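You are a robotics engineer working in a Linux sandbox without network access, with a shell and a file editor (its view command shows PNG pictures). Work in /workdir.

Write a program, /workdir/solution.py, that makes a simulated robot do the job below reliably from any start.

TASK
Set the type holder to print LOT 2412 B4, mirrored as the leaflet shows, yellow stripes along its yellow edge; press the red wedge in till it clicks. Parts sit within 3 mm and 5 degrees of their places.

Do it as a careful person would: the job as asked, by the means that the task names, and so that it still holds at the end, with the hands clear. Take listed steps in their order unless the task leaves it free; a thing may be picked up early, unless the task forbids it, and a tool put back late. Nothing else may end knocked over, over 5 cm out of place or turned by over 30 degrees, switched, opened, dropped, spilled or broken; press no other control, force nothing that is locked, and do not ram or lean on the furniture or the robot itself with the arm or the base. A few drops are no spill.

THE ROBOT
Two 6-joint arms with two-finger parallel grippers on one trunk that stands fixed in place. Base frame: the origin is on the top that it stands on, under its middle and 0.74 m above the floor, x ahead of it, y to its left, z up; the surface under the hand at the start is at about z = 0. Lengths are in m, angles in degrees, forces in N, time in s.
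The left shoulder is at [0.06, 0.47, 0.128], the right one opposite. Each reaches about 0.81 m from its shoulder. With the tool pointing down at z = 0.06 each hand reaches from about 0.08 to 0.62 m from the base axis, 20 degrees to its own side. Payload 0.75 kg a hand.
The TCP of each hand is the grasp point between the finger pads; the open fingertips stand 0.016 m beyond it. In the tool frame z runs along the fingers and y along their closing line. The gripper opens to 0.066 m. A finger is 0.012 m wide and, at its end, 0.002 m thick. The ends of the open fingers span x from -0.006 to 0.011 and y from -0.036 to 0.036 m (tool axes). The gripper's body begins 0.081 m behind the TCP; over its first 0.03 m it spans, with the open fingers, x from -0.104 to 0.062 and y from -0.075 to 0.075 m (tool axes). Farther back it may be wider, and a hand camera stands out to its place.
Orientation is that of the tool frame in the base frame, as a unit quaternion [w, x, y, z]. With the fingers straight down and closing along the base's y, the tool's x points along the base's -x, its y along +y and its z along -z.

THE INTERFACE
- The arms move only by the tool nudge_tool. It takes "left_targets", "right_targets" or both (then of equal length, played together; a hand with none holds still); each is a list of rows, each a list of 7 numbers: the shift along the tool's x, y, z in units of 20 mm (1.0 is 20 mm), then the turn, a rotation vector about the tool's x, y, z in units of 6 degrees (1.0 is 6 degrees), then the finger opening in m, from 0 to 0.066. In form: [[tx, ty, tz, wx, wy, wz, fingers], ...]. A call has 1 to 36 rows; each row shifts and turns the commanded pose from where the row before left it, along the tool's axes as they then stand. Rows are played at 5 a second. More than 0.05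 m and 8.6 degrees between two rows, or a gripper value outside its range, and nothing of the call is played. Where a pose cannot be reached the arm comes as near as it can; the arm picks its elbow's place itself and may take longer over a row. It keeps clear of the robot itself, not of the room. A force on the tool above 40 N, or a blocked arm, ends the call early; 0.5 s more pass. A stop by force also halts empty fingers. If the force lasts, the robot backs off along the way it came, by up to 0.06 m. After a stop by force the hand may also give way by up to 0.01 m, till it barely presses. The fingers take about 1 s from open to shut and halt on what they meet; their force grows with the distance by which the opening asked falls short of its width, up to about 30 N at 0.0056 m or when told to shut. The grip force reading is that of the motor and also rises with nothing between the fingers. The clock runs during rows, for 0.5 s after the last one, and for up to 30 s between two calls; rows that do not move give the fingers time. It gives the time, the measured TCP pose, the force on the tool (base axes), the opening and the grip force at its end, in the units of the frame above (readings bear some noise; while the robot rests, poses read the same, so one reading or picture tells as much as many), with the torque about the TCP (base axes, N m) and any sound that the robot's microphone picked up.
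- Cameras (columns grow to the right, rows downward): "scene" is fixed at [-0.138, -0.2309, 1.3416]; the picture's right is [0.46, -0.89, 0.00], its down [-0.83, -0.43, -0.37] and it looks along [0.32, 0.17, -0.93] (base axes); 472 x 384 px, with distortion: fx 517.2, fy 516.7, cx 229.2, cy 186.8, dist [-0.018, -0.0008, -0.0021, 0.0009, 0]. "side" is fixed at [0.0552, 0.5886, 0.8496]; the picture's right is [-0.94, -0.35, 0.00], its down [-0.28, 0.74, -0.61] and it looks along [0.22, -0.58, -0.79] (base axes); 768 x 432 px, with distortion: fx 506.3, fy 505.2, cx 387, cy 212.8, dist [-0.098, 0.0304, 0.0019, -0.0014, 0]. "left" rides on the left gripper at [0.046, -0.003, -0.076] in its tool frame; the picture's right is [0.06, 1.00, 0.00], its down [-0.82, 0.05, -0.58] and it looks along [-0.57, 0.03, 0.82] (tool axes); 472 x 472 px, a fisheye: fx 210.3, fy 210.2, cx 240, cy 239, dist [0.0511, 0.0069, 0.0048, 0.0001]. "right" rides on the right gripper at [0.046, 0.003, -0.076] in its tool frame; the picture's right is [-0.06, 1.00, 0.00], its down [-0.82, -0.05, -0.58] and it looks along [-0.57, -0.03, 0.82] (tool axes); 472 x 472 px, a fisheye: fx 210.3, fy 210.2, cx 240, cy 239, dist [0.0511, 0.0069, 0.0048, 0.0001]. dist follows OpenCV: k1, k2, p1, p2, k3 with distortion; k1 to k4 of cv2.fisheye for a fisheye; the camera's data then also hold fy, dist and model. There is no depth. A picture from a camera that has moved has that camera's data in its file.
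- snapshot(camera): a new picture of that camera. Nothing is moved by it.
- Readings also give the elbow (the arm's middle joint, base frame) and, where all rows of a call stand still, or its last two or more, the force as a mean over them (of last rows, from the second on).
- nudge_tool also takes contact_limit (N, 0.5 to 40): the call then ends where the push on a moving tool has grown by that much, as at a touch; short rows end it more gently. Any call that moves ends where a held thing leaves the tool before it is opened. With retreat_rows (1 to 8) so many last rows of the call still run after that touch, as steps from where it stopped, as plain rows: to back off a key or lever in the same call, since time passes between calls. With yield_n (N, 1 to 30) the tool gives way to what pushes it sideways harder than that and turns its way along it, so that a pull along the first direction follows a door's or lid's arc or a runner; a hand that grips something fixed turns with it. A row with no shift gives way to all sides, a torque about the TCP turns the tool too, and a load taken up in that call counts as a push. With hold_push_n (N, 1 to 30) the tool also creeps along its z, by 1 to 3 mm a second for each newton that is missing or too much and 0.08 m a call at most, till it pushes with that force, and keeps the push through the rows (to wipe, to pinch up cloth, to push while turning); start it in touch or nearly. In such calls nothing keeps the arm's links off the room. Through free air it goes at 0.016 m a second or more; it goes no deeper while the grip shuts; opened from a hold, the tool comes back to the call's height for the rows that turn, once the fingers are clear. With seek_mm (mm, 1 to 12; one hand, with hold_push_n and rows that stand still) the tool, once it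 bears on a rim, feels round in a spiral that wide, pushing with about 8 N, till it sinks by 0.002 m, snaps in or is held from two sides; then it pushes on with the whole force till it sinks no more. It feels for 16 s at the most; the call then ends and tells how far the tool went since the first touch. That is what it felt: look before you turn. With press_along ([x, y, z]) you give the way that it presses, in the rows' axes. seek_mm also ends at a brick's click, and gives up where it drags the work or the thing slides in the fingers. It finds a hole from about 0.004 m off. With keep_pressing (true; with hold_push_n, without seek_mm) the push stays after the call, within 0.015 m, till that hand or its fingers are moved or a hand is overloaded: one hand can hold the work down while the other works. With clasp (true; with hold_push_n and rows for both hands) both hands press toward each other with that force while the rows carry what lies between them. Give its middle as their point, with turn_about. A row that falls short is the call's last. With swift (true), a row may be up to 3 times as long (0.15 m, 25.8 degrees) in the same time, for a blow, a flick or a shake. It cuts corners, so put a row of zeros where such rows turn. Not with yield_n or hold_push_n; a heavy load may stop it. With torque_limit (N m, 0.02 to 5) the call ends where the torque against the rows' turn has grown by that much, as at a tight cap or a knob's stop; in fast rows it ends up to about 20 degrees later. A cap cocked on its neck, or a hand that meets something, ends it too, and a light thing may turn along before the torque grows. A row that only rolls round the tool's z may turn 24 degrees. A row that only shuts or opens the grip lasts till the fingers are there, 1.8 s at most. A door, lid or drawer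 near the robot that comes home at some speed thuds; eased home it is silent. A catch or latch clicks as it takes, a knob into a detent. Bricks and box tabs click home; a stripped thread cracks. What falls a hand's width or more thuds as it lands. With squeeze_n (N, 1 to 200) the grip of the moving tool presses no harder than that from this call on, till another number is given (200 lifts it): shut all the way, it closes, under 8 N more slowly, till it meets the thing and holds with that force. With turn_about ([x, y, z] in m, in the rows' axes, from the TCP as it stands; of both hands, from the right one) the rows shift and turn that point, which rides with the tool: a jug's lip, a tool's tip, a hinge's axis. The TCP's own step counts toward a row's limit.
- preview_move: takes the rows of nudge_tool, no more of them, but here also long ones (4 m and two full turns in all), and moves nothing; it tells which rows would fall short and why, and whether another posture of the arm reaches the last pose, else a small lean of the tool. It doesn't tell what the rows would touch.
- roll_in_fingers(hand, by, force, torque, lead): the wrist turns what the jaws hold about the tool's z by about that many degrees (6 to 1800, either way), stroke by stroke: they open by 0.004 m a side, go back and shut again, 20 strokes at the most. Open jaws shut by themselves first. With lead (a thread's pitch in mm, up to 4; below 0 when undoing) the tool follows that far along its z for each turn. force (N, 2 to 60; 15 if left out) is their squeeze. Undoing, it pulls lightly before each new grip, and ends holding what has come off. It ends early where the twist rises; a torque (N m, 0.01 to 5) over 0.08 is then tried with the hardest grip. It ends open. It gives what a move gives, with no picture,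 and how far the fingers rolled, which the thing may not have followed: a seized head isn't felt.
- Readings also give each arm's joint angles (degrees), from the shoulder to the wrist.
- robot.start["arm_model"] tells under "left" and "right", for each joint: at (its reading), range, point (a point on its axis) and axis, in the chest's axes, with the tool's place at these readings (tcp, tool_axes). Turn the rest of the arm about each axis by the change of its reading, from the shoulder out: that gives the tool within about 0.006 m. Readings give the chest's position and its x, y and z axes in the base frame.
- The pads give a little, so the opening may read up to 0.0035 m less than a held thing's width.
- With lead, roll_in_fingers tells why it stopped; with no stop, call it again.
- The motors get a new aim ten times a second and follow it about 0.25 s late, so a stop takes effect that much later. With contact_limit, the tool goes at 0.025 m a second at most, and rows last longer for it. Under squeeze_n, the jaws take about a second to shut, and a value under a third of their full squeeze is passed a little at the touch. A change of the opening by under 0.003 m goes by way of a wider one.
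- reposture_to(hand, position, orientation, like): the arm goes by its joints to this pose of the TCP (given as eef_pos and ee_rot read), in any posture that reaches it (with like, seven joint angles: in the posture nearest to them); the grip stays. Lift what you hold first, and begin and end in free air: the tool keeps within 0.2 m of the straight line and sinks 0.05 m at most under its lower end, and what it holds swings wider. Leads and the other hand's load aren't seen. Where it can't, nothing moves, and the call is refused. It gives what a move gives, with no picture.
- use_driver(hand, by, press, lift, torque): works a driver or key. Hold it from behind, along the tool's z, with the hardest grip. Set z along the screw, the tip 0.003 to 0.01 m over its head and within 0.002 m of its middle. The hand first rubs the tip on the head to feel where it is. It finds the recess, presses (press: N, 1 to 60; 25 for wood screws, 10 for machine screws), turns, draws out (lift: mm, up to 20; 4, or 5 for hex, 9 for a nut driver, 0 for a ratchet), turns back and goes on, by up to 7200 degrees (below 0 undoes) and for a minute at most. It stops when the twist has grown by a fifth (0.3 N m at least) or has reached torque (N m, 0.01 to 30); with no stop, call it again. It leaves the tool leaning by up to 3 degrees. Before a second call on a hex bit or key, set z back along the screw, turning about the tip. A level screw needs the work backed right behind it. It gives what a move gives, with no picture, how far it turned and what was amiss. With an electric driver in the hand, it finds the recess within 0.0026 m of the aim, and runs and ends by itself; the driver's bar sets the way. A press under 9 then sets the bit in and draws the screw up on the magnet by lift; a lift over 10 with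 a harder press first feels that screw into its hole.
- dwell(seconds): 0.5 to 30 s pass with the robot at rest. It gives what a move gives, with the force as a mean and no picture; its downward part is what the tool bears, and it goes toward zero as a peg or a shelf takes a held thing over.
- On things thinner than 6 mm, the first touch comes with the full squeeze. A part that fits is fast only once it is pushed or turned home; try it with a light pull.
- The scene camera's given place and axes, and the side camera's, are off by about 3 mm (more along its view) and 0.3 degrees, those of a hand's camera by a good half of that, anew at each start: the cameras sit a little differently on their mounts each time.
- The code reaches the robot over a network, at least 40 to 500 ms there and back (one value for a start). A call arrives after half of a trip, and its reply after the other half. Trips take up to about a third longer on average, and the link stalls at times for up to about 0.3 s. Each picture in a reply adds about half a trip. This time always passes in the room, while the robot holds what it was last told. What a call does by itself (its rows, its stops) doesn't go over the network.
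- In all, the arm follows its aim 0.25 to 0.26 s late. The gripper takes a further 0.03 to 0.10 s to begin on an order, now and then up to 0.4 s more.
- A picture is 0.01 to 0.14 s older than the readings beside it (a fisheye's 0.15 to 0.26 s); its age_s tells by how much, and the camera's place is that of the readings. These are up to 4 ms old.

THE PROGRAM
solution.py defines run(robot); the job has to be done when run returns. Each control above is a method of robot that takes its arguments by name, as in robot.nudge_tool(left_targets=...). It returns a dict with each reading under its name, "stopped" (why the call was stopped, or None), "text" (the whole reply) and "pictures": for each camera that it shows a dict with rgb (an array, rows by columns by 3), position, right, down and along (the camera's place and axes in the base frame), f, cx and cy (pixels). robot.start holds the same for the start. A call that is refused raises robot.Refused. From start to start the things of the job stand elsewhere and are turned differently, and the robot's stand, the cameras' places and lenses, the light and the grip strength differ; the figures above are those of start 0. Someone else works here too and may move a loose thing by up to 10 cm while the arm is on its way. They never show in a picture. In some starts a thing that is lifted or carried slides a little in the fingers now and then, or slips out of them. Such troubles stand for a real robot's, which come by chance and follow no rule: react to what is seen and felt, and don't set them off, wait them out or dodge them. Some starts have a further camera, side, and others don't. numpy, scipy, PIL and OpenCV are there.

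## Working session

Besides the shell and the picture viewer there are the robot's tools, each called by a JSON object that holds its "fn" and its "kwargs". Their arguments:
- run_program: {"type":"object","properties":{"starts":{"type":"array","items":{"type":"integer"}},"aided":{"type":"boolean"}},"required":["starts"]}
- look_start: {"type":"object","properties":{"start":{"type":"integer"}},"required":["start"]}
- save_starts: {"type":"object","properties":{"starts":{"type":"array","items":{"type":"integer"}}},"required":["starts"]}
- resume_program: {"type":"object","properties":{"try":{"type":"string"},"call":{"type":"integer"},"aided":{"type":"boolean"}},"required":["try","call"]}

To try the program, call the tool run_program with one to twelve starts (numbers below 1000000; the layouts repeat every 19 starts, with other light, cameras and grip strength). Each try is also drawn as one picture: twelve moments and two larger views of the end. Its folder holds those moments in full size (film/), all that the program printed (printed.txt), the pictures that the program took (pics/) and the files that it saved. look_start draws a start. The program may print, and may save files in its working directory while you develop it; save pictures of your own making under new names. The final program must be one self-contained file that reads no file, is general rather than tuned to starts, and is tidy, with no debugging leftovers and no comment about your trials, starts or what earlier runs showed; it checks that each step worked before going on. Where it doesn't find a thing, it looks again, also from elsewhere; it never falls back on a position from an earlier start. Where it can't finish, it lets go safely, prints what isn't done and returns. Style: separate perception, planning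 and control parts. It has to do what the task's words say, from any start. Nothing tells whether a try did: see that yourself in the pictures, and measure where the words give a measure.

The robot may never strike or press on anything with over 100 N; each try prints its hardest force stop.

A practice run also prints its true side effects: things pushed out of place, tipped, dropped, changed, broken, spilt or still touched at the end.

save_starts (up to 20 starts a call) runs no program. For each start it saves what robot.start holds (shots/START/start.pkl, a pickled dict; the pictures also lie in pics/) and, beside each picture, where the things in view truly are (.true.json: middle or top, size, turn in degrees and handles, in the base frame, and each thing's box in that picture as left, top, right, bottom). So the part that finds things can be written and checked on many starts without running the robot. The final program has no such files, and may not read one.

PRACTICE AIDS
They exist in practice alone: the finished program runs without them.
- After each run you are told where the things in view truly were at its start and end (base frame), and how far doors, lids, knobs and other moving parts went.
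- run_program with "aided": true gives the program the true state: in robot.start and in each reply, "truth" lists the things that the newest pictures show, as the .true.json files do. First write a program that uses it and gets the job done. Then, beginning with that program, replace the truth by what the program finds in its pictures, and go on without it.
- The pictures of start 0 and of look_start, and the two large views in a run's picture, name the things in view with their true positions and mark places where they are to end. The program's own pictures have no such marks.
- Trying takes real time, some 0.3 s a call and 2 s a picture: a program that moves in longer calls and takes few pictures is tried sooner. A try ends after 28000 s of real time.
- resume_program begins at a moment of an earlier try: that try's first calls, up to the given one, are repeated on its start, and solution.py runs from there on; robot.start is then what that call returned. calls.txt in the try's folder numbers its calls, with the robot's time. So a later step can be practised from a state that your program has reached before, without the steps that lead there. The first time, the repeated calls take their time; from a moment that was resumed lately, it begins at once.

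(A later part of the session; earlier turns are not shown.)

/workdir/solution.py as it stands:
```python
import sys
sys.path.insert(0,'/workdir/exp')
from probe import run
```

View /workdir/v/a.png

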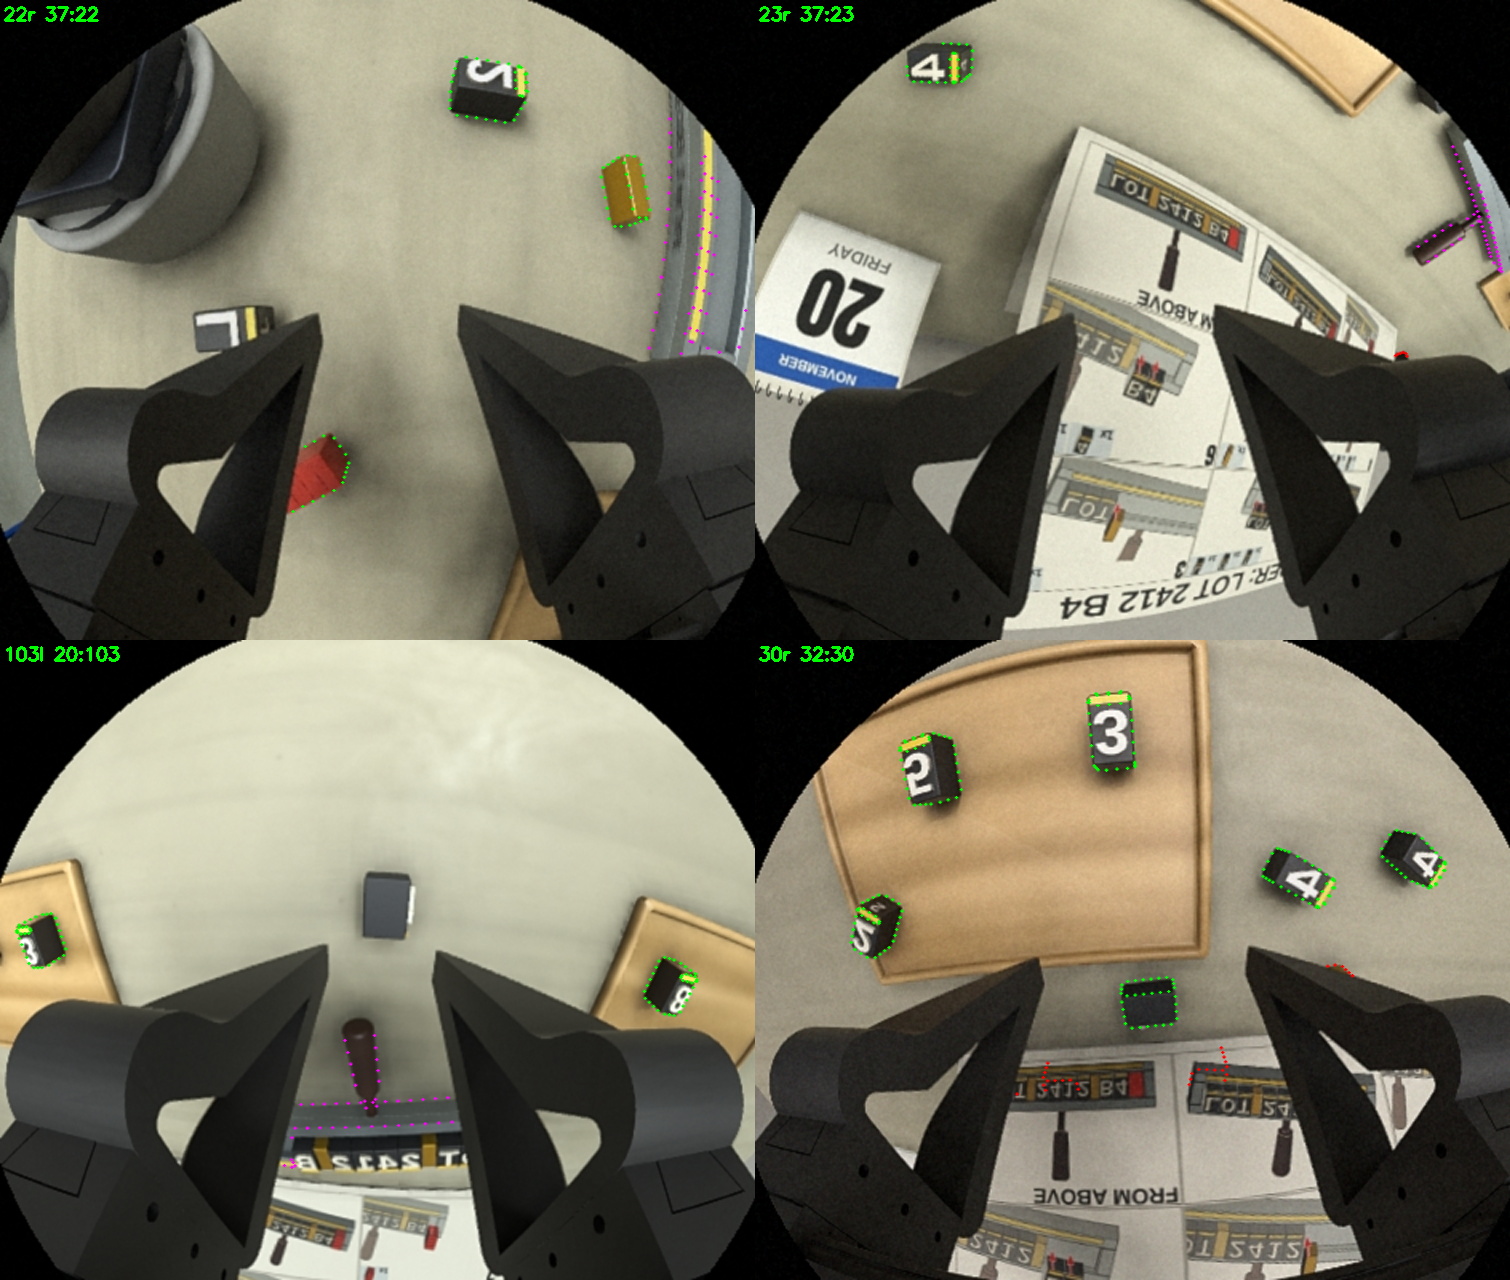

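```bash
cd /workdir && wc -l src/*.py && cat build.py && cat src/a_geom.py src/b_arm.py
```

```text
   142 src/a_geom.py
   105 src/b_arm.py
   178 src/c_looks.py
   248 src/d_sight.py
   312 src/e_find.py
   148 src/f_map.py
   191 src/g_world.py
   250 src/h_plan.py
    95 src/i_arm.py
   398 src/j_job.py
  2067 total
"""dev: build.py final | dev [options as python statements]"""
import glob,sys
src=''.join(open(f).read() for f in sorted(glob.glob('/workdir/src/[a-z]_*.py')))
open('/workdir/exp/sol.py','w').write(src)
if sys.argv[1]=='final': open('/workdir/solution.py','w').write(src)
elif sys.argv[1]=='dev': open('/workdir/solution.py','w').write(f"import sys\nsys.path.insert(0,'/workdir/exp')\nimport harness\ndef run(robot): harness.run(robot,{','.join(sys.argv[2:])})\n")
print(len(src.split('\n')),'lines')
import copy
import itertools
import math
from dataclasses import dataclass, field, replace

import cv2
import numpy as np
from scipy.spatial.transform import Rotation

MM = 1e-3
DEG = np.pi / 180
X, Y, Z = np.eye(3)
IDENTITY = np.eye(4)


# ---------------------------------------------------------------- geometry

def turn(vector):
    """Rotation matrix of a rotation vector."""
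    return cv2.Rodrigues(np.asarray(vector, float))[0]


def turn_vector(matrix):
    """Rotation vector of a rotation matrix."""
    (a, b, c), (d, e, f), (g, h, i) = matrix.tolist()
    sine, cosine = math.hypot(h - f, c - g, d - b) / 2, (a + e + i - 1) / 2
    if cosine < -0.9:
        return Rotation.from_matrix(matrix).as_rotvec()
    return np.array([h - f, c - g, d - b]) * (math.atan2(sine, cosine) / max(2 * sine, 1e-12))


def frame(rotation=None, position=(0, 0, 0)):
    pose = IDENTITY.copy()
    if rotation is not None:
        pose[:3, :3] = rotation
    pose[:3, 3] = position
    return pose


def flat_frame(x, y, z, yaw):
    return frame(turn(Z * yaw), (x, y, z))


def inverse(pose):
    return frame(pose[:3, :3].T, -pose[:3, :3].T @ pose[:3, 3])


def apply(pose, points):
    return np.asarray(points) @ pose[:3, :3].T + pose[:3, 3]


def stepped(pose, step):
    """The pose shifted (first three numbers) and turned (last three) in its own axes."""
    return pose @ frame(turn(step[3:]), step[:3])


def difference(a, b):
    """The step that leads from pose a to pose b."""
    d = inverse(a) @ b
    return np.concatenate([d[:3, 3], turn_vector(d[:3, :3])])


def moved(pose, shift):
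    """The pose shifted in the outer axes."""
    return frame(pose[:3, :3], pose[:3, 3] + shift)


def skew(v):
    return np.array([[0, -v[2], v[1]], [v[2], 0, -v[0]], [-v[1], v[0], 0]])


def step_map(pose):
    """Matrix that turns a step of a frame into the step of `pose`, which rides on it."""
    matrix = np.zeros((6, 6))
    matrix[:3, :3] = matrix[3:, 3:] = pose[:3, :3].T
    matrix[:3, 3:] = -pose[:3, :3].T @ skew(pose[:3, 3])
    return matrix


def wrap(angle):
    return (angle + np.pi) % (2 * np.pi) - np.pi


def heading(vector):
    return np.arctan2(vector[1], vector[0])


def unit(vector):
    return vector / np.maximum(np.linalg.norm(vector, axis=-1, keepdims=True), 1e-12)


def apart(a, b):
    """Level distance between two poses."""
    return math.hypot(a[0, 3] - b[0, 3], a[1, 3] - b[1, 3])


def spread(shift, angle):
    """Covariance of a step, from its deviations in mm and degrees."""
    return np.diag(np.r_[np.ones(3) * shift * MM, np.ones(3) * angle * DEG] ** 2)


@dataclass
class Box:
    pose: np.ndarray
    half: np.ndarray

    def holds(self, points, margin=0.0):
        return (np.abs(apply(inverse(self.pose), points)) <= self.half + margin).all(-1)

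    def hides(self, eye, points, margin=0.0):
        """Whether the lines from the eye to the points pass through the box."""
        back = inverse(self.pose)
        start = apply(back, eye)
        way = apply(back, points) - start
        way[np.abs(way) < 1e-9] = 1e-9
        reach = np.sign(way) * (self.half + margin)
        enter, leave = ((-reach - start) / way).max(-1), ((reach - start) / way).min(-1)
        return (enter < leave) & (enter < 1) & (leave > 0)

    def corners(self):
        return apply(self.pose, np.array(list(itertools.product((-1, 1), repeat=3))) * self.half)

    def placed(self, pose):
        return Box(pose @ self.pose, self.half)


def span(low, high):
    """The box between two corners, given in mm."""
    low, high = np.array(low) * MM, np.array(high) * MM
    return Box(frame(None, (low + high) / 2), np.abs(high - low) / 2)


def gaps(first, second):
    """Widest gap along any separating axis, between each box of one list and each of another."""
    a, b = np.array([box.pose for box in first])[:, None], np.array([box.pose for box in second])[None]
    own, other = np.broadcast_arrays(a[..., :3, :3].swapaxes(-1, -2), b[..., :3, :3].swapaxes(-1, -2))
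    crossed = np.cross(own[..., :, None, :], other[..., None, :, :]).reshape(len(first), len(second), 9, 3)
    axes = np.concatenate([own, other, unit(crossed)], 2)
    extent = np.abs(axes @ own.swapaxes(-1, -2)) @ np.array([box.half for box in first])[:, None, :, None] \
        + np.abs(axes @ other.swapaxes(-1, -2)) @ np.array([box.half for box in second])[None, :, :, None]
    gap = np.abs(axes @ (a - b)[..., :3, 3:]) - extent
    return np.where(extent > 1e-6, gap, -np.inf).max((2, 3))


# ---------------------------------------------------------------- arm model

PAD = np.array([3.5, 0, 12]) * MM


class Kinematics:
    """An arm's nominal chain, and the errors by which the real arm departs from it.

    The errors are six joint offsets, a step of the arm's foot and a step of the hand camera on its mount.
    `mend` corrects what they left unexplained in the newest picture.
    """

    ERROR_SPREAD = np.r_[[2.5 * DEG] * 6, [6 * MM] * 3, [1 * DEG] * 3, [2 * MM] * 3, [0.25 * DEG] * 3]
    UPPER_ARM, FOREARM, HAND, ELBOW_CRANK = 0.306, 0.3, 0.2, 11.3 * DEG

    def __init__(self, start, hand):
        model, chest, used = start["arm_model"][hand], np.array(start["chest position"]), [0, 1, 3, 4, 5, 6]
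        self.home = np.radians(model["at"])[used]
        self.limits = np.radians(model["range"])[used]
        self.points = np.array(model["point"])[used] + chest
        self.axes = unit(np.array(model["axis"])[used])
        self.shoulder = self.points[1]
        self.tool = frame(Rotation.from_matrix(np.array(model["tool_axes"]).T).as_matrix(), model["tcp"] + chest)
        self.mount = inverse(self.tool) @ camera_frame(start["pictures"][hand])
        self.errors, self.mend = np.zeros(18), IDENTITY

    def chain(self, joints):
        """The nominal tool pose, and a point and an axis for each joint."""
        link, points, axes = np.eye(4), [], []
        for point, axis, angle in zip(self.points, self.axes, joints - self.home):
            points.append(apply(link, point))
            axes.append(link[:3, :3] @ axis)
            rotation = turn(axis * angle)
            link = link @ frame(rotation, point - rotation @ point)
        return link @ self.tool, np.array(points), np.array(axes)

    def nominal(self, joints):
        return self.chain(joints)[0]

    def jacobian(self, joints):
        """Shift and turn of the tool in base axes for each joint."""
        pose, points, axes = self.chain(joints)
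        return np.vstack([np.cross(axes, pose[:3, 3] - points).T, axes.T])

    def nominal_joints(self, pose, joints):
        """The joint angles near the given ones for a nominal tool pose, or None."""
        joints = np.array(joints, float)
        for _ in range(25):
            now, points, axes = self.chain(joints)
            miss = np.r_[pose[:3, 3] - now[:3, 3], self.HAND * turn_vector(pose[:3, :3] @ now[:3, :3].T)]
            if np.linalg.norm(miss) < 1e-5:
                return joints
            slope = np.vstack([np.cross(axes, now[:3, 3] - points).T, self.HAND * axes.T])
            step = np.linalg.solve(slope.T @ slope + 1e-6 * np.eye(6), slope.T @ miss)
            joints += step * min(1, 0.4 / np.abs(step).max())
        return None

    def foot(self):
        rotation = turn(self.errors[9:12])
        return frame(rotation, self.points[0] - rotation @ self.points[0] + self.errors[6:9])

    def camera_mount(self):
        return stepped(self.mount, self.errors[12:])

    def pose(self, joints):
        """Where the tool truly is at these joint readings."""
        return self.mend @ self.foot() @ self.nominal(joints + self.errors[:6])

    def elbow(self, joints):
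        return apply(self.foot(), self.chain(joints + self.errors[:6])[1][2])

    def camera(self, joints):
        """Where the camera truly is, and the step that each error gives it."""
        tool, points, axes = self.chain(joints + self.errors[:6])
        camera = tool @ self.camera_mount()
        pivots, axes = np.vstack([points, [self.points[0]] * 3]), np.vstack([axes, np.eye(3)])
        turns = np.hstack([np.cross(axes, camera[:3, 3] - pivots) @ camera[:3, :3], axes @ camera[:3, :3]])
        shifts = np.hstack([camera[:3, :3], np.zeros((3, 3))])
        return self.foot() @ camera, np.vstack([turns[:6], shifts, turns[6:], np.eye(6)]).T

    def joints_for(self, pose):
        """The joint readings at which the tool truly has this pose, elbow up, or None."""
        pose = inverse(self.mend @ self.foot()) @ pose
        wrist = apply(pose, -self.HAND * Z) - self.shoulder
        span = np.linalg.norm(wrist)
        if not 0.12 < span < 0.597:
            return None
        a, b, sign = self.UPPER_ARM, self.FOREARM, self.axes[0, 2]
        lean = np.arctan2(np.hypot(*wrist[:2]), wrist[2]) - np.arccos((a * a + span * span - b * b) / (2 * a * span))
        bend = np.pi - np.arccos((a * a + b * b - span * span) / (2 * a * b))
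        roll = wrap(heading(wrist) - heading(pose[:3, 1]) + np.pi / 2)
        seed = [sign * heading(wrist), lean - self.ELBOW_CRANK, bend + self.ELBOW_CRANK, 0, np.pi - lean - bend, sign * roll]
        joints = self.nominal_joints(pose, seed)
        if joints is None:
            return None
        joints = wrap(joints - self.errors[:6])
        inside = (joints > self.limits[:, 0] + 4 * DEG) & (joints < self.limits[:, 1] - 4 * DEG)
        return joints if inside.all() and joints[4] > 12 * DEG else None


def camera_frame(picture):
    axes = np.array([picture["right"], picture["down"], picture["along"]]).T
    return frame(Rotation.from_matrix(axes).as_matrix(), picture["position"])
```

```bash
cd /workdir && cat src/c_looks.py src/d_sight.py
```

```text
# ---------------------------------------------------------------- perception: what the things look like

DARK, YELLOW, RED, LIGHT, ANY, UNSEEN = range(6)
TINTS = np.array([[-0.3, -0.5, -0.2], [0.5, 0.5, -1.0], [1.0, -1.0, 0.0]], np.float32)

GLYPHS = "LOTB1243578"
LETTERING = ("""
.+#+.......... .....+##++.... .++++++++++++. +####+++++.... .....+##+..... ....++##++.... ..............
+###+......... ...########... +############+ ###########+.. ...+#####..... ...########... .......####+..
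+###+......... ..##########.. +############+ ############+. ..#######..... ..##########.. ......#####+..
+###+......... .+####++####+. .++++####+++.. ####....+###+. .+#######..... .+####++####+. .....+#####+..
+###+......... .###+....+###. .....+###..... ####.....####. .###+####..... .####....####. .....######+..
+###+......... +###......###+ .....####..... ####.....###+. .+...####..... .++++....####. ....#######+..
####+......... +###......+### .....+###..... ####....+###+. .....####..... ........+###+. ...+###.###+..
####+......... ###+......+### .....+###..... ###########+.. .....####..... ........####+. ...###..###+..
####+......... ###+.......### .....+###..... ###########+.. .....####..... .......####+.. ..+##+..###+..
####+......... ###+.......### .....+###..... ############+. .....####..... ......#####... .+###...###+..
####+......... ###+......+### .....+###..... ####.....+###. .....####..... ....+#####.... .###....###+..
####+......... +##+......+##+ .....+###..... ####......###+ .....####..... ...+####+..... +###...+###+..
####+......... +###......###+ .....+###..... ####......#### .....####..... ..+####+...... +############+
#####......... .###+....+###. .....+###..... ####......###+ .....####..... ..####+....... +############+
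+#####+++++#+. .+####++####+. .....+###..... ####+++++####+ ....+####..... .+####+++++++. .++++++#####+.
+############# ..#########+.. .....+###..... ############+. .###########+. .############. ........###...
+############# ...+######+... .....+###..... ###########+.. .############. .############. ........###...
.++++++++++++. .....+#++..... ......+++..... ++++++++++.... .+##########+. .+########+++. ........+#+...
""", """
.....++++..... ..+++++++++... .+##########+. ....++##++....
...########... .+##########.. .############. ..+########+..
..##########.. .+#########+.. .############. ..##########..
.+####++####+. .+###+........ ....+++++###+. .+###+..+###+.
.+###...+###+. .####......... ........+###.. .+###....###+.
.........###+. .####......... ........###+.. .+###....###+.
........####.. .########+.... .......####... ..###+..+###..
......+####+.. .##########... ......+###+... ..+########+..
.....######... .###########.. ......####.... ...########...
.....######+.. .+###+.+####+. .....+###+.... ..##########..
......++####.. .........####. .....####..... .+###...+####.
.........####. .........####. ....+###+..... .###+....+###.
..++.....####. .........####. ....+###...... .###+....+###.
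.####....####. .###+...+####. ....####...... .####....####.
.#####++####+. .#####++####+. ....####...... .#####++#####.
..##########.. .+#########+.. ...+####...... ..##########..
...########+.. ..+#######+... ...+###+...... ...########...
....++##++.... ....+++++..... ....+++....... .....++++.....
""")
FACES = np.concatenate([
    np.array([[[".+#".index(c) / 2 for c in word[::-1]] for word in line.split()] for line in block.strip().split("\n")])
    for block in LETTERING], axis=1).transpose(0, 2, 1)
FACE_CELL = 1.5 * MM
FACE_YAWS = np.arange(36) * 10 * DEG


def turned_faces():
    """For each yaw, on a square of cells: each glyph's lightness, then the stripe's yellowness; and the face's cells."""
    stripe = np.pad(np.ones((4, 14, 1)), ((22, 0), (0, 0), (0, 0)))
    layers = np.dstack([np.pad(FACES, ((2, 6), (0, 0), (0, 0))) + 0.8 * stripe, stripe])
    layers = np.dstack([cv2.GaussianBlur(layers, (0, 0), 1.3), np.ones((26, 14))]).astype(np.float32)
    x, y = np.meshgrid(*[np.arange(-10, 11) * FACE_CELL / MM] * 2)
    patterns, covers = [], []
    for cos, sin in zip(np.cos(FACE_YAWS), np.sin(FACE_YAWS)):
        cells = cv2.remap(layers, np.float32(6.5 + cos * x + sin * y), np.float32(12.7 + sin * x - cos * y), cv2.INTER_NEAREST)
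        cells = cells.reshape(x.size, -1).T
        cells, cover = cells[:-1], cells[-1]
        cells = (cells - cells.sum(1, keepdims=True) / cover.sum()) * cover
        patterns.append(unit(cells))
        covers.append(cover)
    return np.array(patterns), np.array(covers)


FACE_PATTERNS, FACE_COVERS = turned_faces()


class Form:
    """A box in one way of resting, with sample points on its edges. Its frame lies in the middle of its foot."""

    def __init__(self, kind, rest, size, outline, crease=UNSEEN, pitch=5 * MM, grazed=0.04):
        self.kind, self.rest, self.size, self.pitch, self.grazed = kind, rest, np.array(size) * MM, pitch, grazed
        self.middle, self.directed, self.rows = Z * self.size[2] / 2, False, []
        halves = np.diag(self.size / 2)
        self.add_face(2 * self.middle, halves[0], halves[1], Z, outline, crease)
        for axis, sign in itertools.product((0, 1), (-1, 1)):
            self.add_face(self.middle + sign * halves[axis], halves[1 - axis], halves[2], sign * unit(halves[axis]), outline, UNSEEN)

    def add_face(self, middle, first, second, normal, outline, crease, marking=False):
        for out, along in (first, second), (-first, second), (second, first), (-second, first):
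            length = 2 * np.linalg.norm(along)
            count = max(2, round(length / self.pitch))
            for share in ((np.arange(count) + 0.5) / count * 2 - 1) * max(0.3, 1 - 2 * MM / length):
                beyond = normal if marking else unit(out)
                self.rows.append((middle + out + share * along, unit(along), unit(out), normal, beyond, outline, crease, marking))
        self.tabulate()

    def tabulate(self):
        self.points, self.along, self.out, self.normal, self.beyond, self.outline, self.crease, self.marking = map(np.array, zip(*self.rows))

    def handled(self, height, sections):
        """Adds a dark round handle along y, from the radius at each of some places."""
        for (y, radius), angle, side in itertools.product(sections, np.arange(-8, 9) * 20 * DEG, (-10 * DEG, 10 * DEG)):
            out, own, other = (turn(Y * (angle + more)) @ Z for more in (0, side, -side))
            self.rows.append(((Y * y + Z * height + out * radius) * MM, Y, out, own, other, DARK, UNSEEN, False))
        self.tabulate()
        return self

    def marked(self, y, size, tint):
        """Adds a rectangle on the top. A marking off the middle tells the form's two ends apart."""
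        self.add_face(2 * self.middle + Y * y * MM, X * size[0] / 2 * MM, Y * size[1] / 2 * MM, Z, tint, tint, True)
        self.directed |= y != 0
        return self

    def only_along(self, axis):
        """The form with none but the edges that run along an axis."""
        form = copy.copy(self)
        form.rows = [row for row in self.rows if abs(row[1] @ axis) > 0.5]
        form.tabulate()
        return form

    def edges_from(self, eye):
        """The samples that show from this point, and the tint by which each stands out. A grazed face mirrors the ground."""
        sight = unit(eye - self.points)
        own, other = (sight * self.normal).sum(1), (sight * self.beyond).sum(1)
        tint = np.where(other < 0.04, self.outline, self.crease)
        index = np.nonzero((own > self.grazed) & (tint != UNSEEN))[0]
        return index, tint[index]

    def box(self, pose):
        return Box(pose @ frame(None, self.middle), self.size / 2)


def resting_sizes(size):
    """A piece standing, on its side and on its end. In the last two its top faces along the form's x."""
    across, along, up = size
    return [("upright", size), ("side", (up, along, across)), ("end", (up, across, along))]


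TYPE_SIZE = (15.6, 27.6, 20.4)
FORMS = {
    "type": [Form("type", "upright", TYPE_SIZE, DARK)]
    + [Form("type", rest, size, DARK, ANY, grazed=0.45) for rest, size in resting_sizes(TYPE_SIZE)[1:] + [("down", TYPE_SIZE)]],
    "space": [Form("space", rest, size, ANY, ANY) for rest, size in resting_sizes((9.4, 27.2, 17.8))],
    "wedge": [Form("wedge", rest, size, RED) for rest, size in resting_sizes((15.4, 27.4, 24.4))],
}
STRIPE_Y = -11.1
FORMS["type"][0].marked(STRIPE_Y, (14.5, 4.1), YELLOW)
HOLDER = Form("holder", "upright", (205.4, 52.4, 21.8), ANY, ANY, 9 * MM).marked(-21.4, (182, 5.1), YELLOW).marked(0, (182.6, 29.6), DARK)
HOLDER.handled(10.4, [(33, 3.6), (40, 3.6), (56, 7.5), (65, 7.7), (74, 7.9), (83, 8.15), (92, 8.4)])
HOLDER_SIDES, HOLDER_ENDS = HOLDER.only_along(X), HOLDER.only_along(Y)
FLOOR, RIM = 14 * MM, 22 * MM


def upright_form(label):
    return FORMS.get(label, FORMS["type"])[0]


LEAFLET_FACE = frame(turn(X * 60 * DEG))
LEAFLET_PRINT = np.float32([[".-+#".index(c) for c in line] for line in """
.---------+--..--.-------...
.----..-----..---.----.-....
........--...------.......-.
.....-.....-.........--.....
..-..+...----++...------....
.-++++--.----++-..----+++-..
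..+++++#--------..-----+++..
....------...--...-...-----.
-...------.......--.....---.
.....+..........-.........-.
.---+#-....------....-++.--.
.--+++++-..--++++--..++++++-
.----++++..-++++++-..++++++-
.....-----...---------------
-.......+-....+.....-.--....
........----..+.......--....
....--..--##+#++--....--....
....+++++-++#####+-++++++++.
....-++++-..---+++.+#++++++.
----------------------------
""".split()])


# ---------------------------------------------------------------- perception: one picture

def contrasts(change):
    """A change of the three tints, as the five ways in which an edge can stand out."""
    return np.concatenate([change, -change[..., :1], np.linalg.norm(change, axis=-1, keepdims=True)], -1)


def brightness(tints):
    return np.maximum(25 - tints[..., DARK], 10)


class View:
    """A picture, and the pose from which it is believed to have been taken."""

    def __init__(self, picture, pose, doubt=(3 * MM, 0.3 * DEG), mount=None, width=None):
        self.tints = cv2.GaussianBlur(picture["rgb"].astype(np.float32), (0, 0), 0.6) @ TINTS.T
        self.focal, self.middle = np.array([picture["f"], picture["fy"]]), np.array([picture["cx"], picture["cy"]])
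        self.lens, self.fisheye = picture["dist"], picture["model"] == "fisheye"
        self.pose, self.doubt, self.screens, self.load = pose, doubt, [], None
        self.fingers = None if mount is None else finger_outline(mount, width)

    @property
    def eye(self):
        return self.pose[:3, 3]

    def pixels(self, points):
        x, y, z = np.moveaxis(apply(inverse(self.pose), points), -1, 0)
        if self.fisheye:
            off = np.maximum(np.hypot(x, y), 1e-9)
            angle = np.arctan2(off, z)
            scale = angle / off * np.polyval(np.r_[self.lens[::-1], 1], angle * angle)
            return np.stack([x * scale, y * scale], -1) * self.focal + self.middle
        k1, k2, p1, p2, k3 = self.lens
        x, y = np.clip(np.stack([x, y]) / np.maximum(z, 1e-3), -1.2, 1.2)
        square = x * x + y * y
        scale = np.polyval([k3, k2, k1, 1], square) + 2 * (p1 * y + p2 * x)
        return np.stack([x * scale + p2 * square, y * scale + p1 * square], -1) * self.focal + self.middle

    def frames(self, points, pixels=None):
        """Whether the points lie in the picture, clear of the hand and of what it holds."""
        pixels = self.pixels(points) if pixels is None else pixels
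        shown = ((pixels > 4) & (pixels < np.array(self.tints.shape[1::-1]) - 5)).all(-1)
        if self.fingers is not None:
            shown &= np.linalg.norm(pixels - self.middle, axis=-1) < 1.17 * self.focal[0]
            shown &= ~behind_fingers(unit(apply(inverse(self.pose), points)), self.fingers)
        if self.load is not None:
            shown &= ~self.load.placed(self.pose).hides(self.eye, points, 1.5 * MM)
        return shown

    def shows(self, points, pixels=None, screens=()):
        """Whether the points lie in the picture with nothing known in front of them."""
        shown = self.frames(points, pixels)
        for box in self.screens + list(screens):
            shown &= ~box.hides(self.eye, points, 1.2 * MM)
        return shown

    def sample(self, pixels):
        flat = pixels.reshape(-1, pixels.shape[-2], 2).astype(np.float32)
        tints = cv2.remap(self.tints, flat, None, cv2.INTER_CUBIC, borderMode=cv2.BORDER_REPLICATE)
        return tints.reshape(pixels.shape[:-1] + (3,))

    def flatten(self, middle, count, cell, screens=()):
        """The picture on a level grid round a point: tints, where they are known, and the grid's points."""
        steps = np.arange(-count, count + 1) * cell
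        points = middle + np.stack(np.meshgrid(steps, steps, [0.0]), -1)[:, :, 0]
        pixels = self.pixels(points)
        return self.sample(pixels), self.shows(points, pixels, screens), points


def finger_outline(mount, width):
    """Planes through the camera, in its axes, that bound what each finger hides."""
    corners = np.array([(-1, 0, 15), (-24.8, 6.3, -53), (8.5, 0, 15.5), (12.5, 17, -17), (20, 20, -35), (20, 60, -35), (0, 20, -40)])
    planes = []
    for side in (-1, 1):
        rays = apply(inverse(mount), (corners * MM + Y * width / 2) * (1, side, 1))
        normals = unit(np.cross(rays[[0, 2, 2, 4]], rays[[1, 3, 0, 5]]))
        planes.append(normals * np.sign(normals @ rays[6])[:, None])
    return np.vstack(planes + [-mount[2, :3] - 0.25 * mount[0, :3]])


def behind_fingers(rays, planes):
    within = np.moveaxis(rays @ planes.T > -0.8 * DEG, -1, 0)
    return np.any([inner & (outer & tip | knuckle) for inner, outer, tip, knuckle in (within[:4], within[4:8])], 0) | within[8]


@dataclass(eq=False)
class Sighting:
    """A form fitted to a picture. `seen` and `weight` tell what the picture alone says of its pose to the camera."""
    form: Form
    pose: np.ndarray
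    seen: np.ndarray
    weight: np.ndarray
    support: float
    weakest: float
    marked: float
    shown: float
    distance: float
    reading: np.ndarray = None
    merit: float = 0.0
    faced: bool = False

    def turn_round(self):
        """Swaps the two ends of a form that looks the same either way."""
        half = frame(turn(Z * np.pi))
        self.pose, self.seen = self.pose @ half, self.seen @ half
        self.weight = step_map(half) @ self.weight @ step_map(half).T


def coarse_poses(view, forms, middle, reach, cell, screens=(), yaw_step=10 * DEG):
    """For each form, the score and pose at which its edges best match the picture round a point on its level."""
    level = middle[2] + forms[0].size[2]
    margin = int((max(np.linalg.norm(form.size) for form in forms) * 0.55 + 0.016) / cell)
    leeway = int(reach / cell)
    tints, known, _ = view.flatten(np.r_[middle[:2], level], margin + leeway, cell, screens)
    scale = cv2.GaussianBlur(brightness(tints), (0, 0), 3)[..., None] * 8
    dx, dy = cv2.Sobel(tints, -1, 1, 0) / scale, cv2.Sobel(tints, -1, 0, 1) / scale
    ways = np.arange(16) * np.pi / 8
    inward = np.stack([contrasts(-np.float32(np.cos(way)) * dx - np.float32(np.sin(way)) * dy) for way in ways])
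    inward = np.maximum(inward - 0.5 * np.abs(np.roll(inward, 4, 0)), 0)
    maps = np.where(known[..., None], inward / (inward + 0.06), np.float32(0.2)).transpose(0, 3, 1, 2)
    windows = np.lib.stride_tricks.sliding_window_view(np.ascontiguousarray(maps), (2 * leeway + 1,) * 2, (2, 3))
    results = []
    for form in forms:
        best = -1, None
        for yaw in np.arange(0, np.pi * (1 + form.directed) - 1e-6, yaw_step):
            pose = flat_frame(*middle, yaw)
            index, tint = form.edges_from(apply(inverse(pose), view.eye))
            ends = apply(pose, form.points[index] + 1e-4 * np.stack([0 * form.out[index], form.along[index], form.out[index]]))
            flat = (view.eye + (ends - view.eye) * (level - view.eye[2]) / (ends[..., 2:] - view.eye[2]))[..., :2]
            normal = (flat[1] - flat[0])[:, ::-1] * (1, -1)
            normal *= np.sign((normal * (flat[2] - flat[0])).sum(1))[:, None]
            way = np.round(heading(normal.T) / ways[1]).astype(int) % 16
            column, row = np.clip(np.round((flat[0] - middle[:2]) / cell).astype(int) + margin, 0, 2 * margin).T
            share = np.where(tint == YELLOW, 1.5, 1.0).astype(np.float32)
            score = np.tensordot(share / share.sum(), windows[way, tint, row, column], 1)
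            if score.max() > best[0]:
                row, column = np.unravel_index(score.argmax(), score.shape)
                best = score.max(), moved(pose, np.array([column - leeway, row - leeway, 0]) * cell)
        results.append(best)
    return results


def coarse_faces(view, middle, reach):
    """Scores and poses of the two upright types, turned differently, whose faces best match the picture round a point."""
    leeway = int(reach / FACE_CELL)
    tints = view.flatten(middle + Z * TYPE_SIZE[2] * MM, 10 + leeway, FACE_CELL)[0]
    strokes = cv2.morphologyEx(tints[..., :2] * np.float32([-1, 1]), cv2.MORPH_TOPHAT, cv2.getStructuringElement(cv2.MORPH_ELLIPSE, (9, 9)))
    windows = np.lib.stride_tricks.sliding_window_view(strokes, (21, 21), (0, 1)).reshape(-1, 2, 21 * 21).swapaxes(0, 1).copy()
    count = FACE_COVERS.sum(1)
    scatter = np.sqrt(np.maximum(windows ** 2 @ FACE_COVERS.T - (windows @ FACE_COVERS.T) ** 2 / count, 0) + 16 * count)
    glyph = (windows[0] @ FACE_PATTERNS[:, :-1].reshape(-1, 21 * 21).T).reshape(-1, len(FACE_YAWS), len(GLYPHS)).max(2)
    match = (glyph / scatter[0] + windows[1] @ FACE_PATTERNS[:, -1].T / scatter[1]) / 2
    for _ in range(2):
        row, column, yaw = np.unravel_index(match.argmax(), (2 * leeway + 1, 2 * leeway + 1, len(FACE_YAWS)))
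        yield match.max(), flat_frame(*middle + np.array([column - leeway, row - leeway, 0]) * FACE_CELL, FACE_YAWS[yaw])
        match[:, np.abs(wrap(FACE_YAWS - FACE_YAWS[yaw])) < 45 * DEG] = 0


def fit_edges(view, form, guess, doubt, widest=3, screens=()):
    """Fits a form's edges to the picture, from a guess off by about `doubt` (a step) or `widest` pixels. May give None.

    Two more unknowns take up how far blur and glare shift the outline and the markings outward.
    """
    prior = np.diag(1 / np.r_[doubt, 0.5, 0.5] ** 2)
    pose, swell = guess, np.zeros(2)
    for reach in np.round(2 * np.r_[np.geomspace(widest, 1.5, 4 + (widest > 4)), 1.5]) / 2:
        index, tint = form.edges_from(apply(inverse(pose), view.eye))
        points = apply(pose, form.points[index])
        pixels = view.pixels(points + 1e-5 * np.vstack([np.zeros(3), pose[:3, :3].T])[:, None])
        shown = view.shows(points, pixels[0], screens)
        if shown.sum() < 8:
            return None
        index, tint, pixels = index[shown], tint[shown], pixels[:, shown]
        slope = (pixels[1:] - pixels[0]).transpose(1, 2, 0) / 1e-5
        normal = unit(np.einsum("nij,nj->ni", slope, form.along[index]))[:, ::-1] * (1, -1)
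        slope = np.einsum("ni,nij->nj", normal, slope)
        sign = np.sign((slope * form.out[index]).sum(1))[:, None]
        normal, slope = normal * sign, slope * sign
        group = np.stack([~form.marking[index], tint == YELLOW], 1)
        miss, strength = edge_offsets(view, pixels[0] + (group @ swell)[:, None] * normal, normal, tint, reach)
        on_ground = apply(pose, form.points[index])[:, 2] < pose[2, 3] + MM
        weight = np.where(on_ground, 0.25, 1) * strength / (1 + (miss / (0.3 * reach)) ** 2) / 0.4 ** 2
        rows = np.hstack([slope, np.cross(form.points[index], slope), group])
        matrix, pull = rows.T @ (rows * weight[:, None]), rows.T @ (weight * miss)
        step = np.linalg.solve(matrix + prior, pull - prior @ np.r_[difference(guess, pose), swell])
        last, pose, swell = pose, stepped(pose, step[:6]), swell + step[6:]
    pull[6:] -= prior[6:, 6:] @ (swell - step[6:])
    drop = matrix[:6, 6:] @ np.linalg.inv(matrix[6:, 6:] + prior[6:, 6:])
    weight = matrix[:6, :6] - drop @ matrix[6:, :6] + np.linalg.inv(spread(100, 30))
    seen = inverse(view.pose) @ stepped(last, np.linalg.solve(weight, pull[:6] - drop @ pull[6:]))
    hits = strength * np.exp(-0.5 * (miss / 0.8) ** 2)
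    quarter = np.round(heading(normal.T) / (np.pi / 2)) % 4
    weakest = min(hits[quarter == k].mean() for k in set(quarter) if (quarter == k).sum() > max(1, len(hits) / 14))
    marked = hits[tint == YELLOW].sum() / max((tint == YELLOW).sum(), 6)
    return Sighting(form, pose, seen, weight, hits.mean(), weakest, marked, shown.mean(), np.linalg.norm(pose[:3, 3] - view.eye))


def edge_offsets(view, pixels, normals, tint, reach):
    """How far out from each pixel the nearest clear edge lies, and how clear it is (0 to 1)."""
    steps = np.arange(-reach - 1, reach + 1.01, 0.5)
    tints = view.sample(pixels[:, None] + steps[:, None] * normals[:, None])
    each = np.arange(len(pixels))
    fall = contrasts(tints[:, :-2] - tints[:, 2:])[each, :, tint]
    peak = (fall[:, 1:-1] >= fall[:, :-2]) & (fall[:, 1:-1] > fall[:, 2:])
    best = np.argmax(peak * fall[:, 1:-1] * np.exp(-0.5 * (steps[2:-2] / reach) ** 2), 1)
    before, top, after = (fall[each, best + k] for k in range(3))
    offset = steps[best + 2] + 0.25 * np.clip((before - after) / np.minimum(before - 2 * top + after, -1e-6), -1, 1)
    strength = peak[each, best] * np.maximum(top - 2, 0) / brightness(tints).mean(1)
    return offset, strength / (strength + 0.03)


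def read_face(view, face, leeway=(1, 1), screens=()):
    """How well each glyph matches a type's face (frame in its middle), with the best match's shift. None if it is hidden."""
    face = face @ frame(None, 1.1 * MM * Z)
    corners = apply(face, np.array([(0, 0, 0), (1, 0, 0), (0, 1, 0)]) * MM)
    shifts = np.array(list(itertools.product(*(np.arange(-most, most + 0.01, 0.5) for most in leeway), [0.0])))
    grid = np.stack(np.meshgrid(np.arange(14) - 6.5, 11.7 - np.arange(20), [0.0]), -1).reshape(-1, 3)
    shown = view.shows(apply(face, grid * MM), None, screens)
    if shown.mean() < 0.8:
        return None
    pixels = view.pixels(corners)
    blur = 1 / np.linalg.norm(pixels[1:] - pixels[0], axis=1)
    faces = cv2.GaussianBlur(np.pad(FACES, ((4, 4), (3, 3), (0, 0))), (0, 0), blur[0], None, blur[1])[3:-3, 3:-3]
    light = -view.sample(view.pixels(apply(face, (grid[shown] + shifts[:, None]) * MM)))[..., DARK]
    faces = faces.reshape(-1, len(GLYPHS))[shown].T
    match = unit(light - light.mean(1, keepdims=True)) @ unit(faces - faces.mean(1, keepdims=True)).T
    return match.max(0), shifts[match.argmax(0)] * MM


def colours(view, points):
    """Brightness, yellowness and redness at those of the points that show."""
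    tints = view.sample(view.pixels(points))[view.shows(points)]
    return np.c_[brightness(tints), tints[:, 1:] / brightness(tints)[:, None]]


def face_colours(view, form, pose):
    """The colours on each face that shows, by the axis of its normal, and on the ground round the form."""
    eye, grid = apply(inverse(pose), view.eye), np.array(list(itertools.product((-1, -0.5, 0, 0.5, 1), repeat=3)))
    faces = {}
    for axis, normal in enumerate(np.diag(np.sign(eye))):
        points = (0.6 * grid[grid[:, axis] == 0] + normal) * form.size / 2 + form.middle
        if unit(eye - points.mean(0)) @ normal > 0.25:
            faces[axis] = colours(view, apply(pose, points))
    ring = grid[(grid[:, 2] == 0) & (np.abs(grid).max(1) == 1)] * (form.size / 2 + 9 * MM)
    ring = ring[~form.box(IDENTITY).hides(eye, ring, 2 * MM)]
    return {axis: face for axis, face in faces.items() if len(face) > 8}, colours(view, apply(pose, ring))
```

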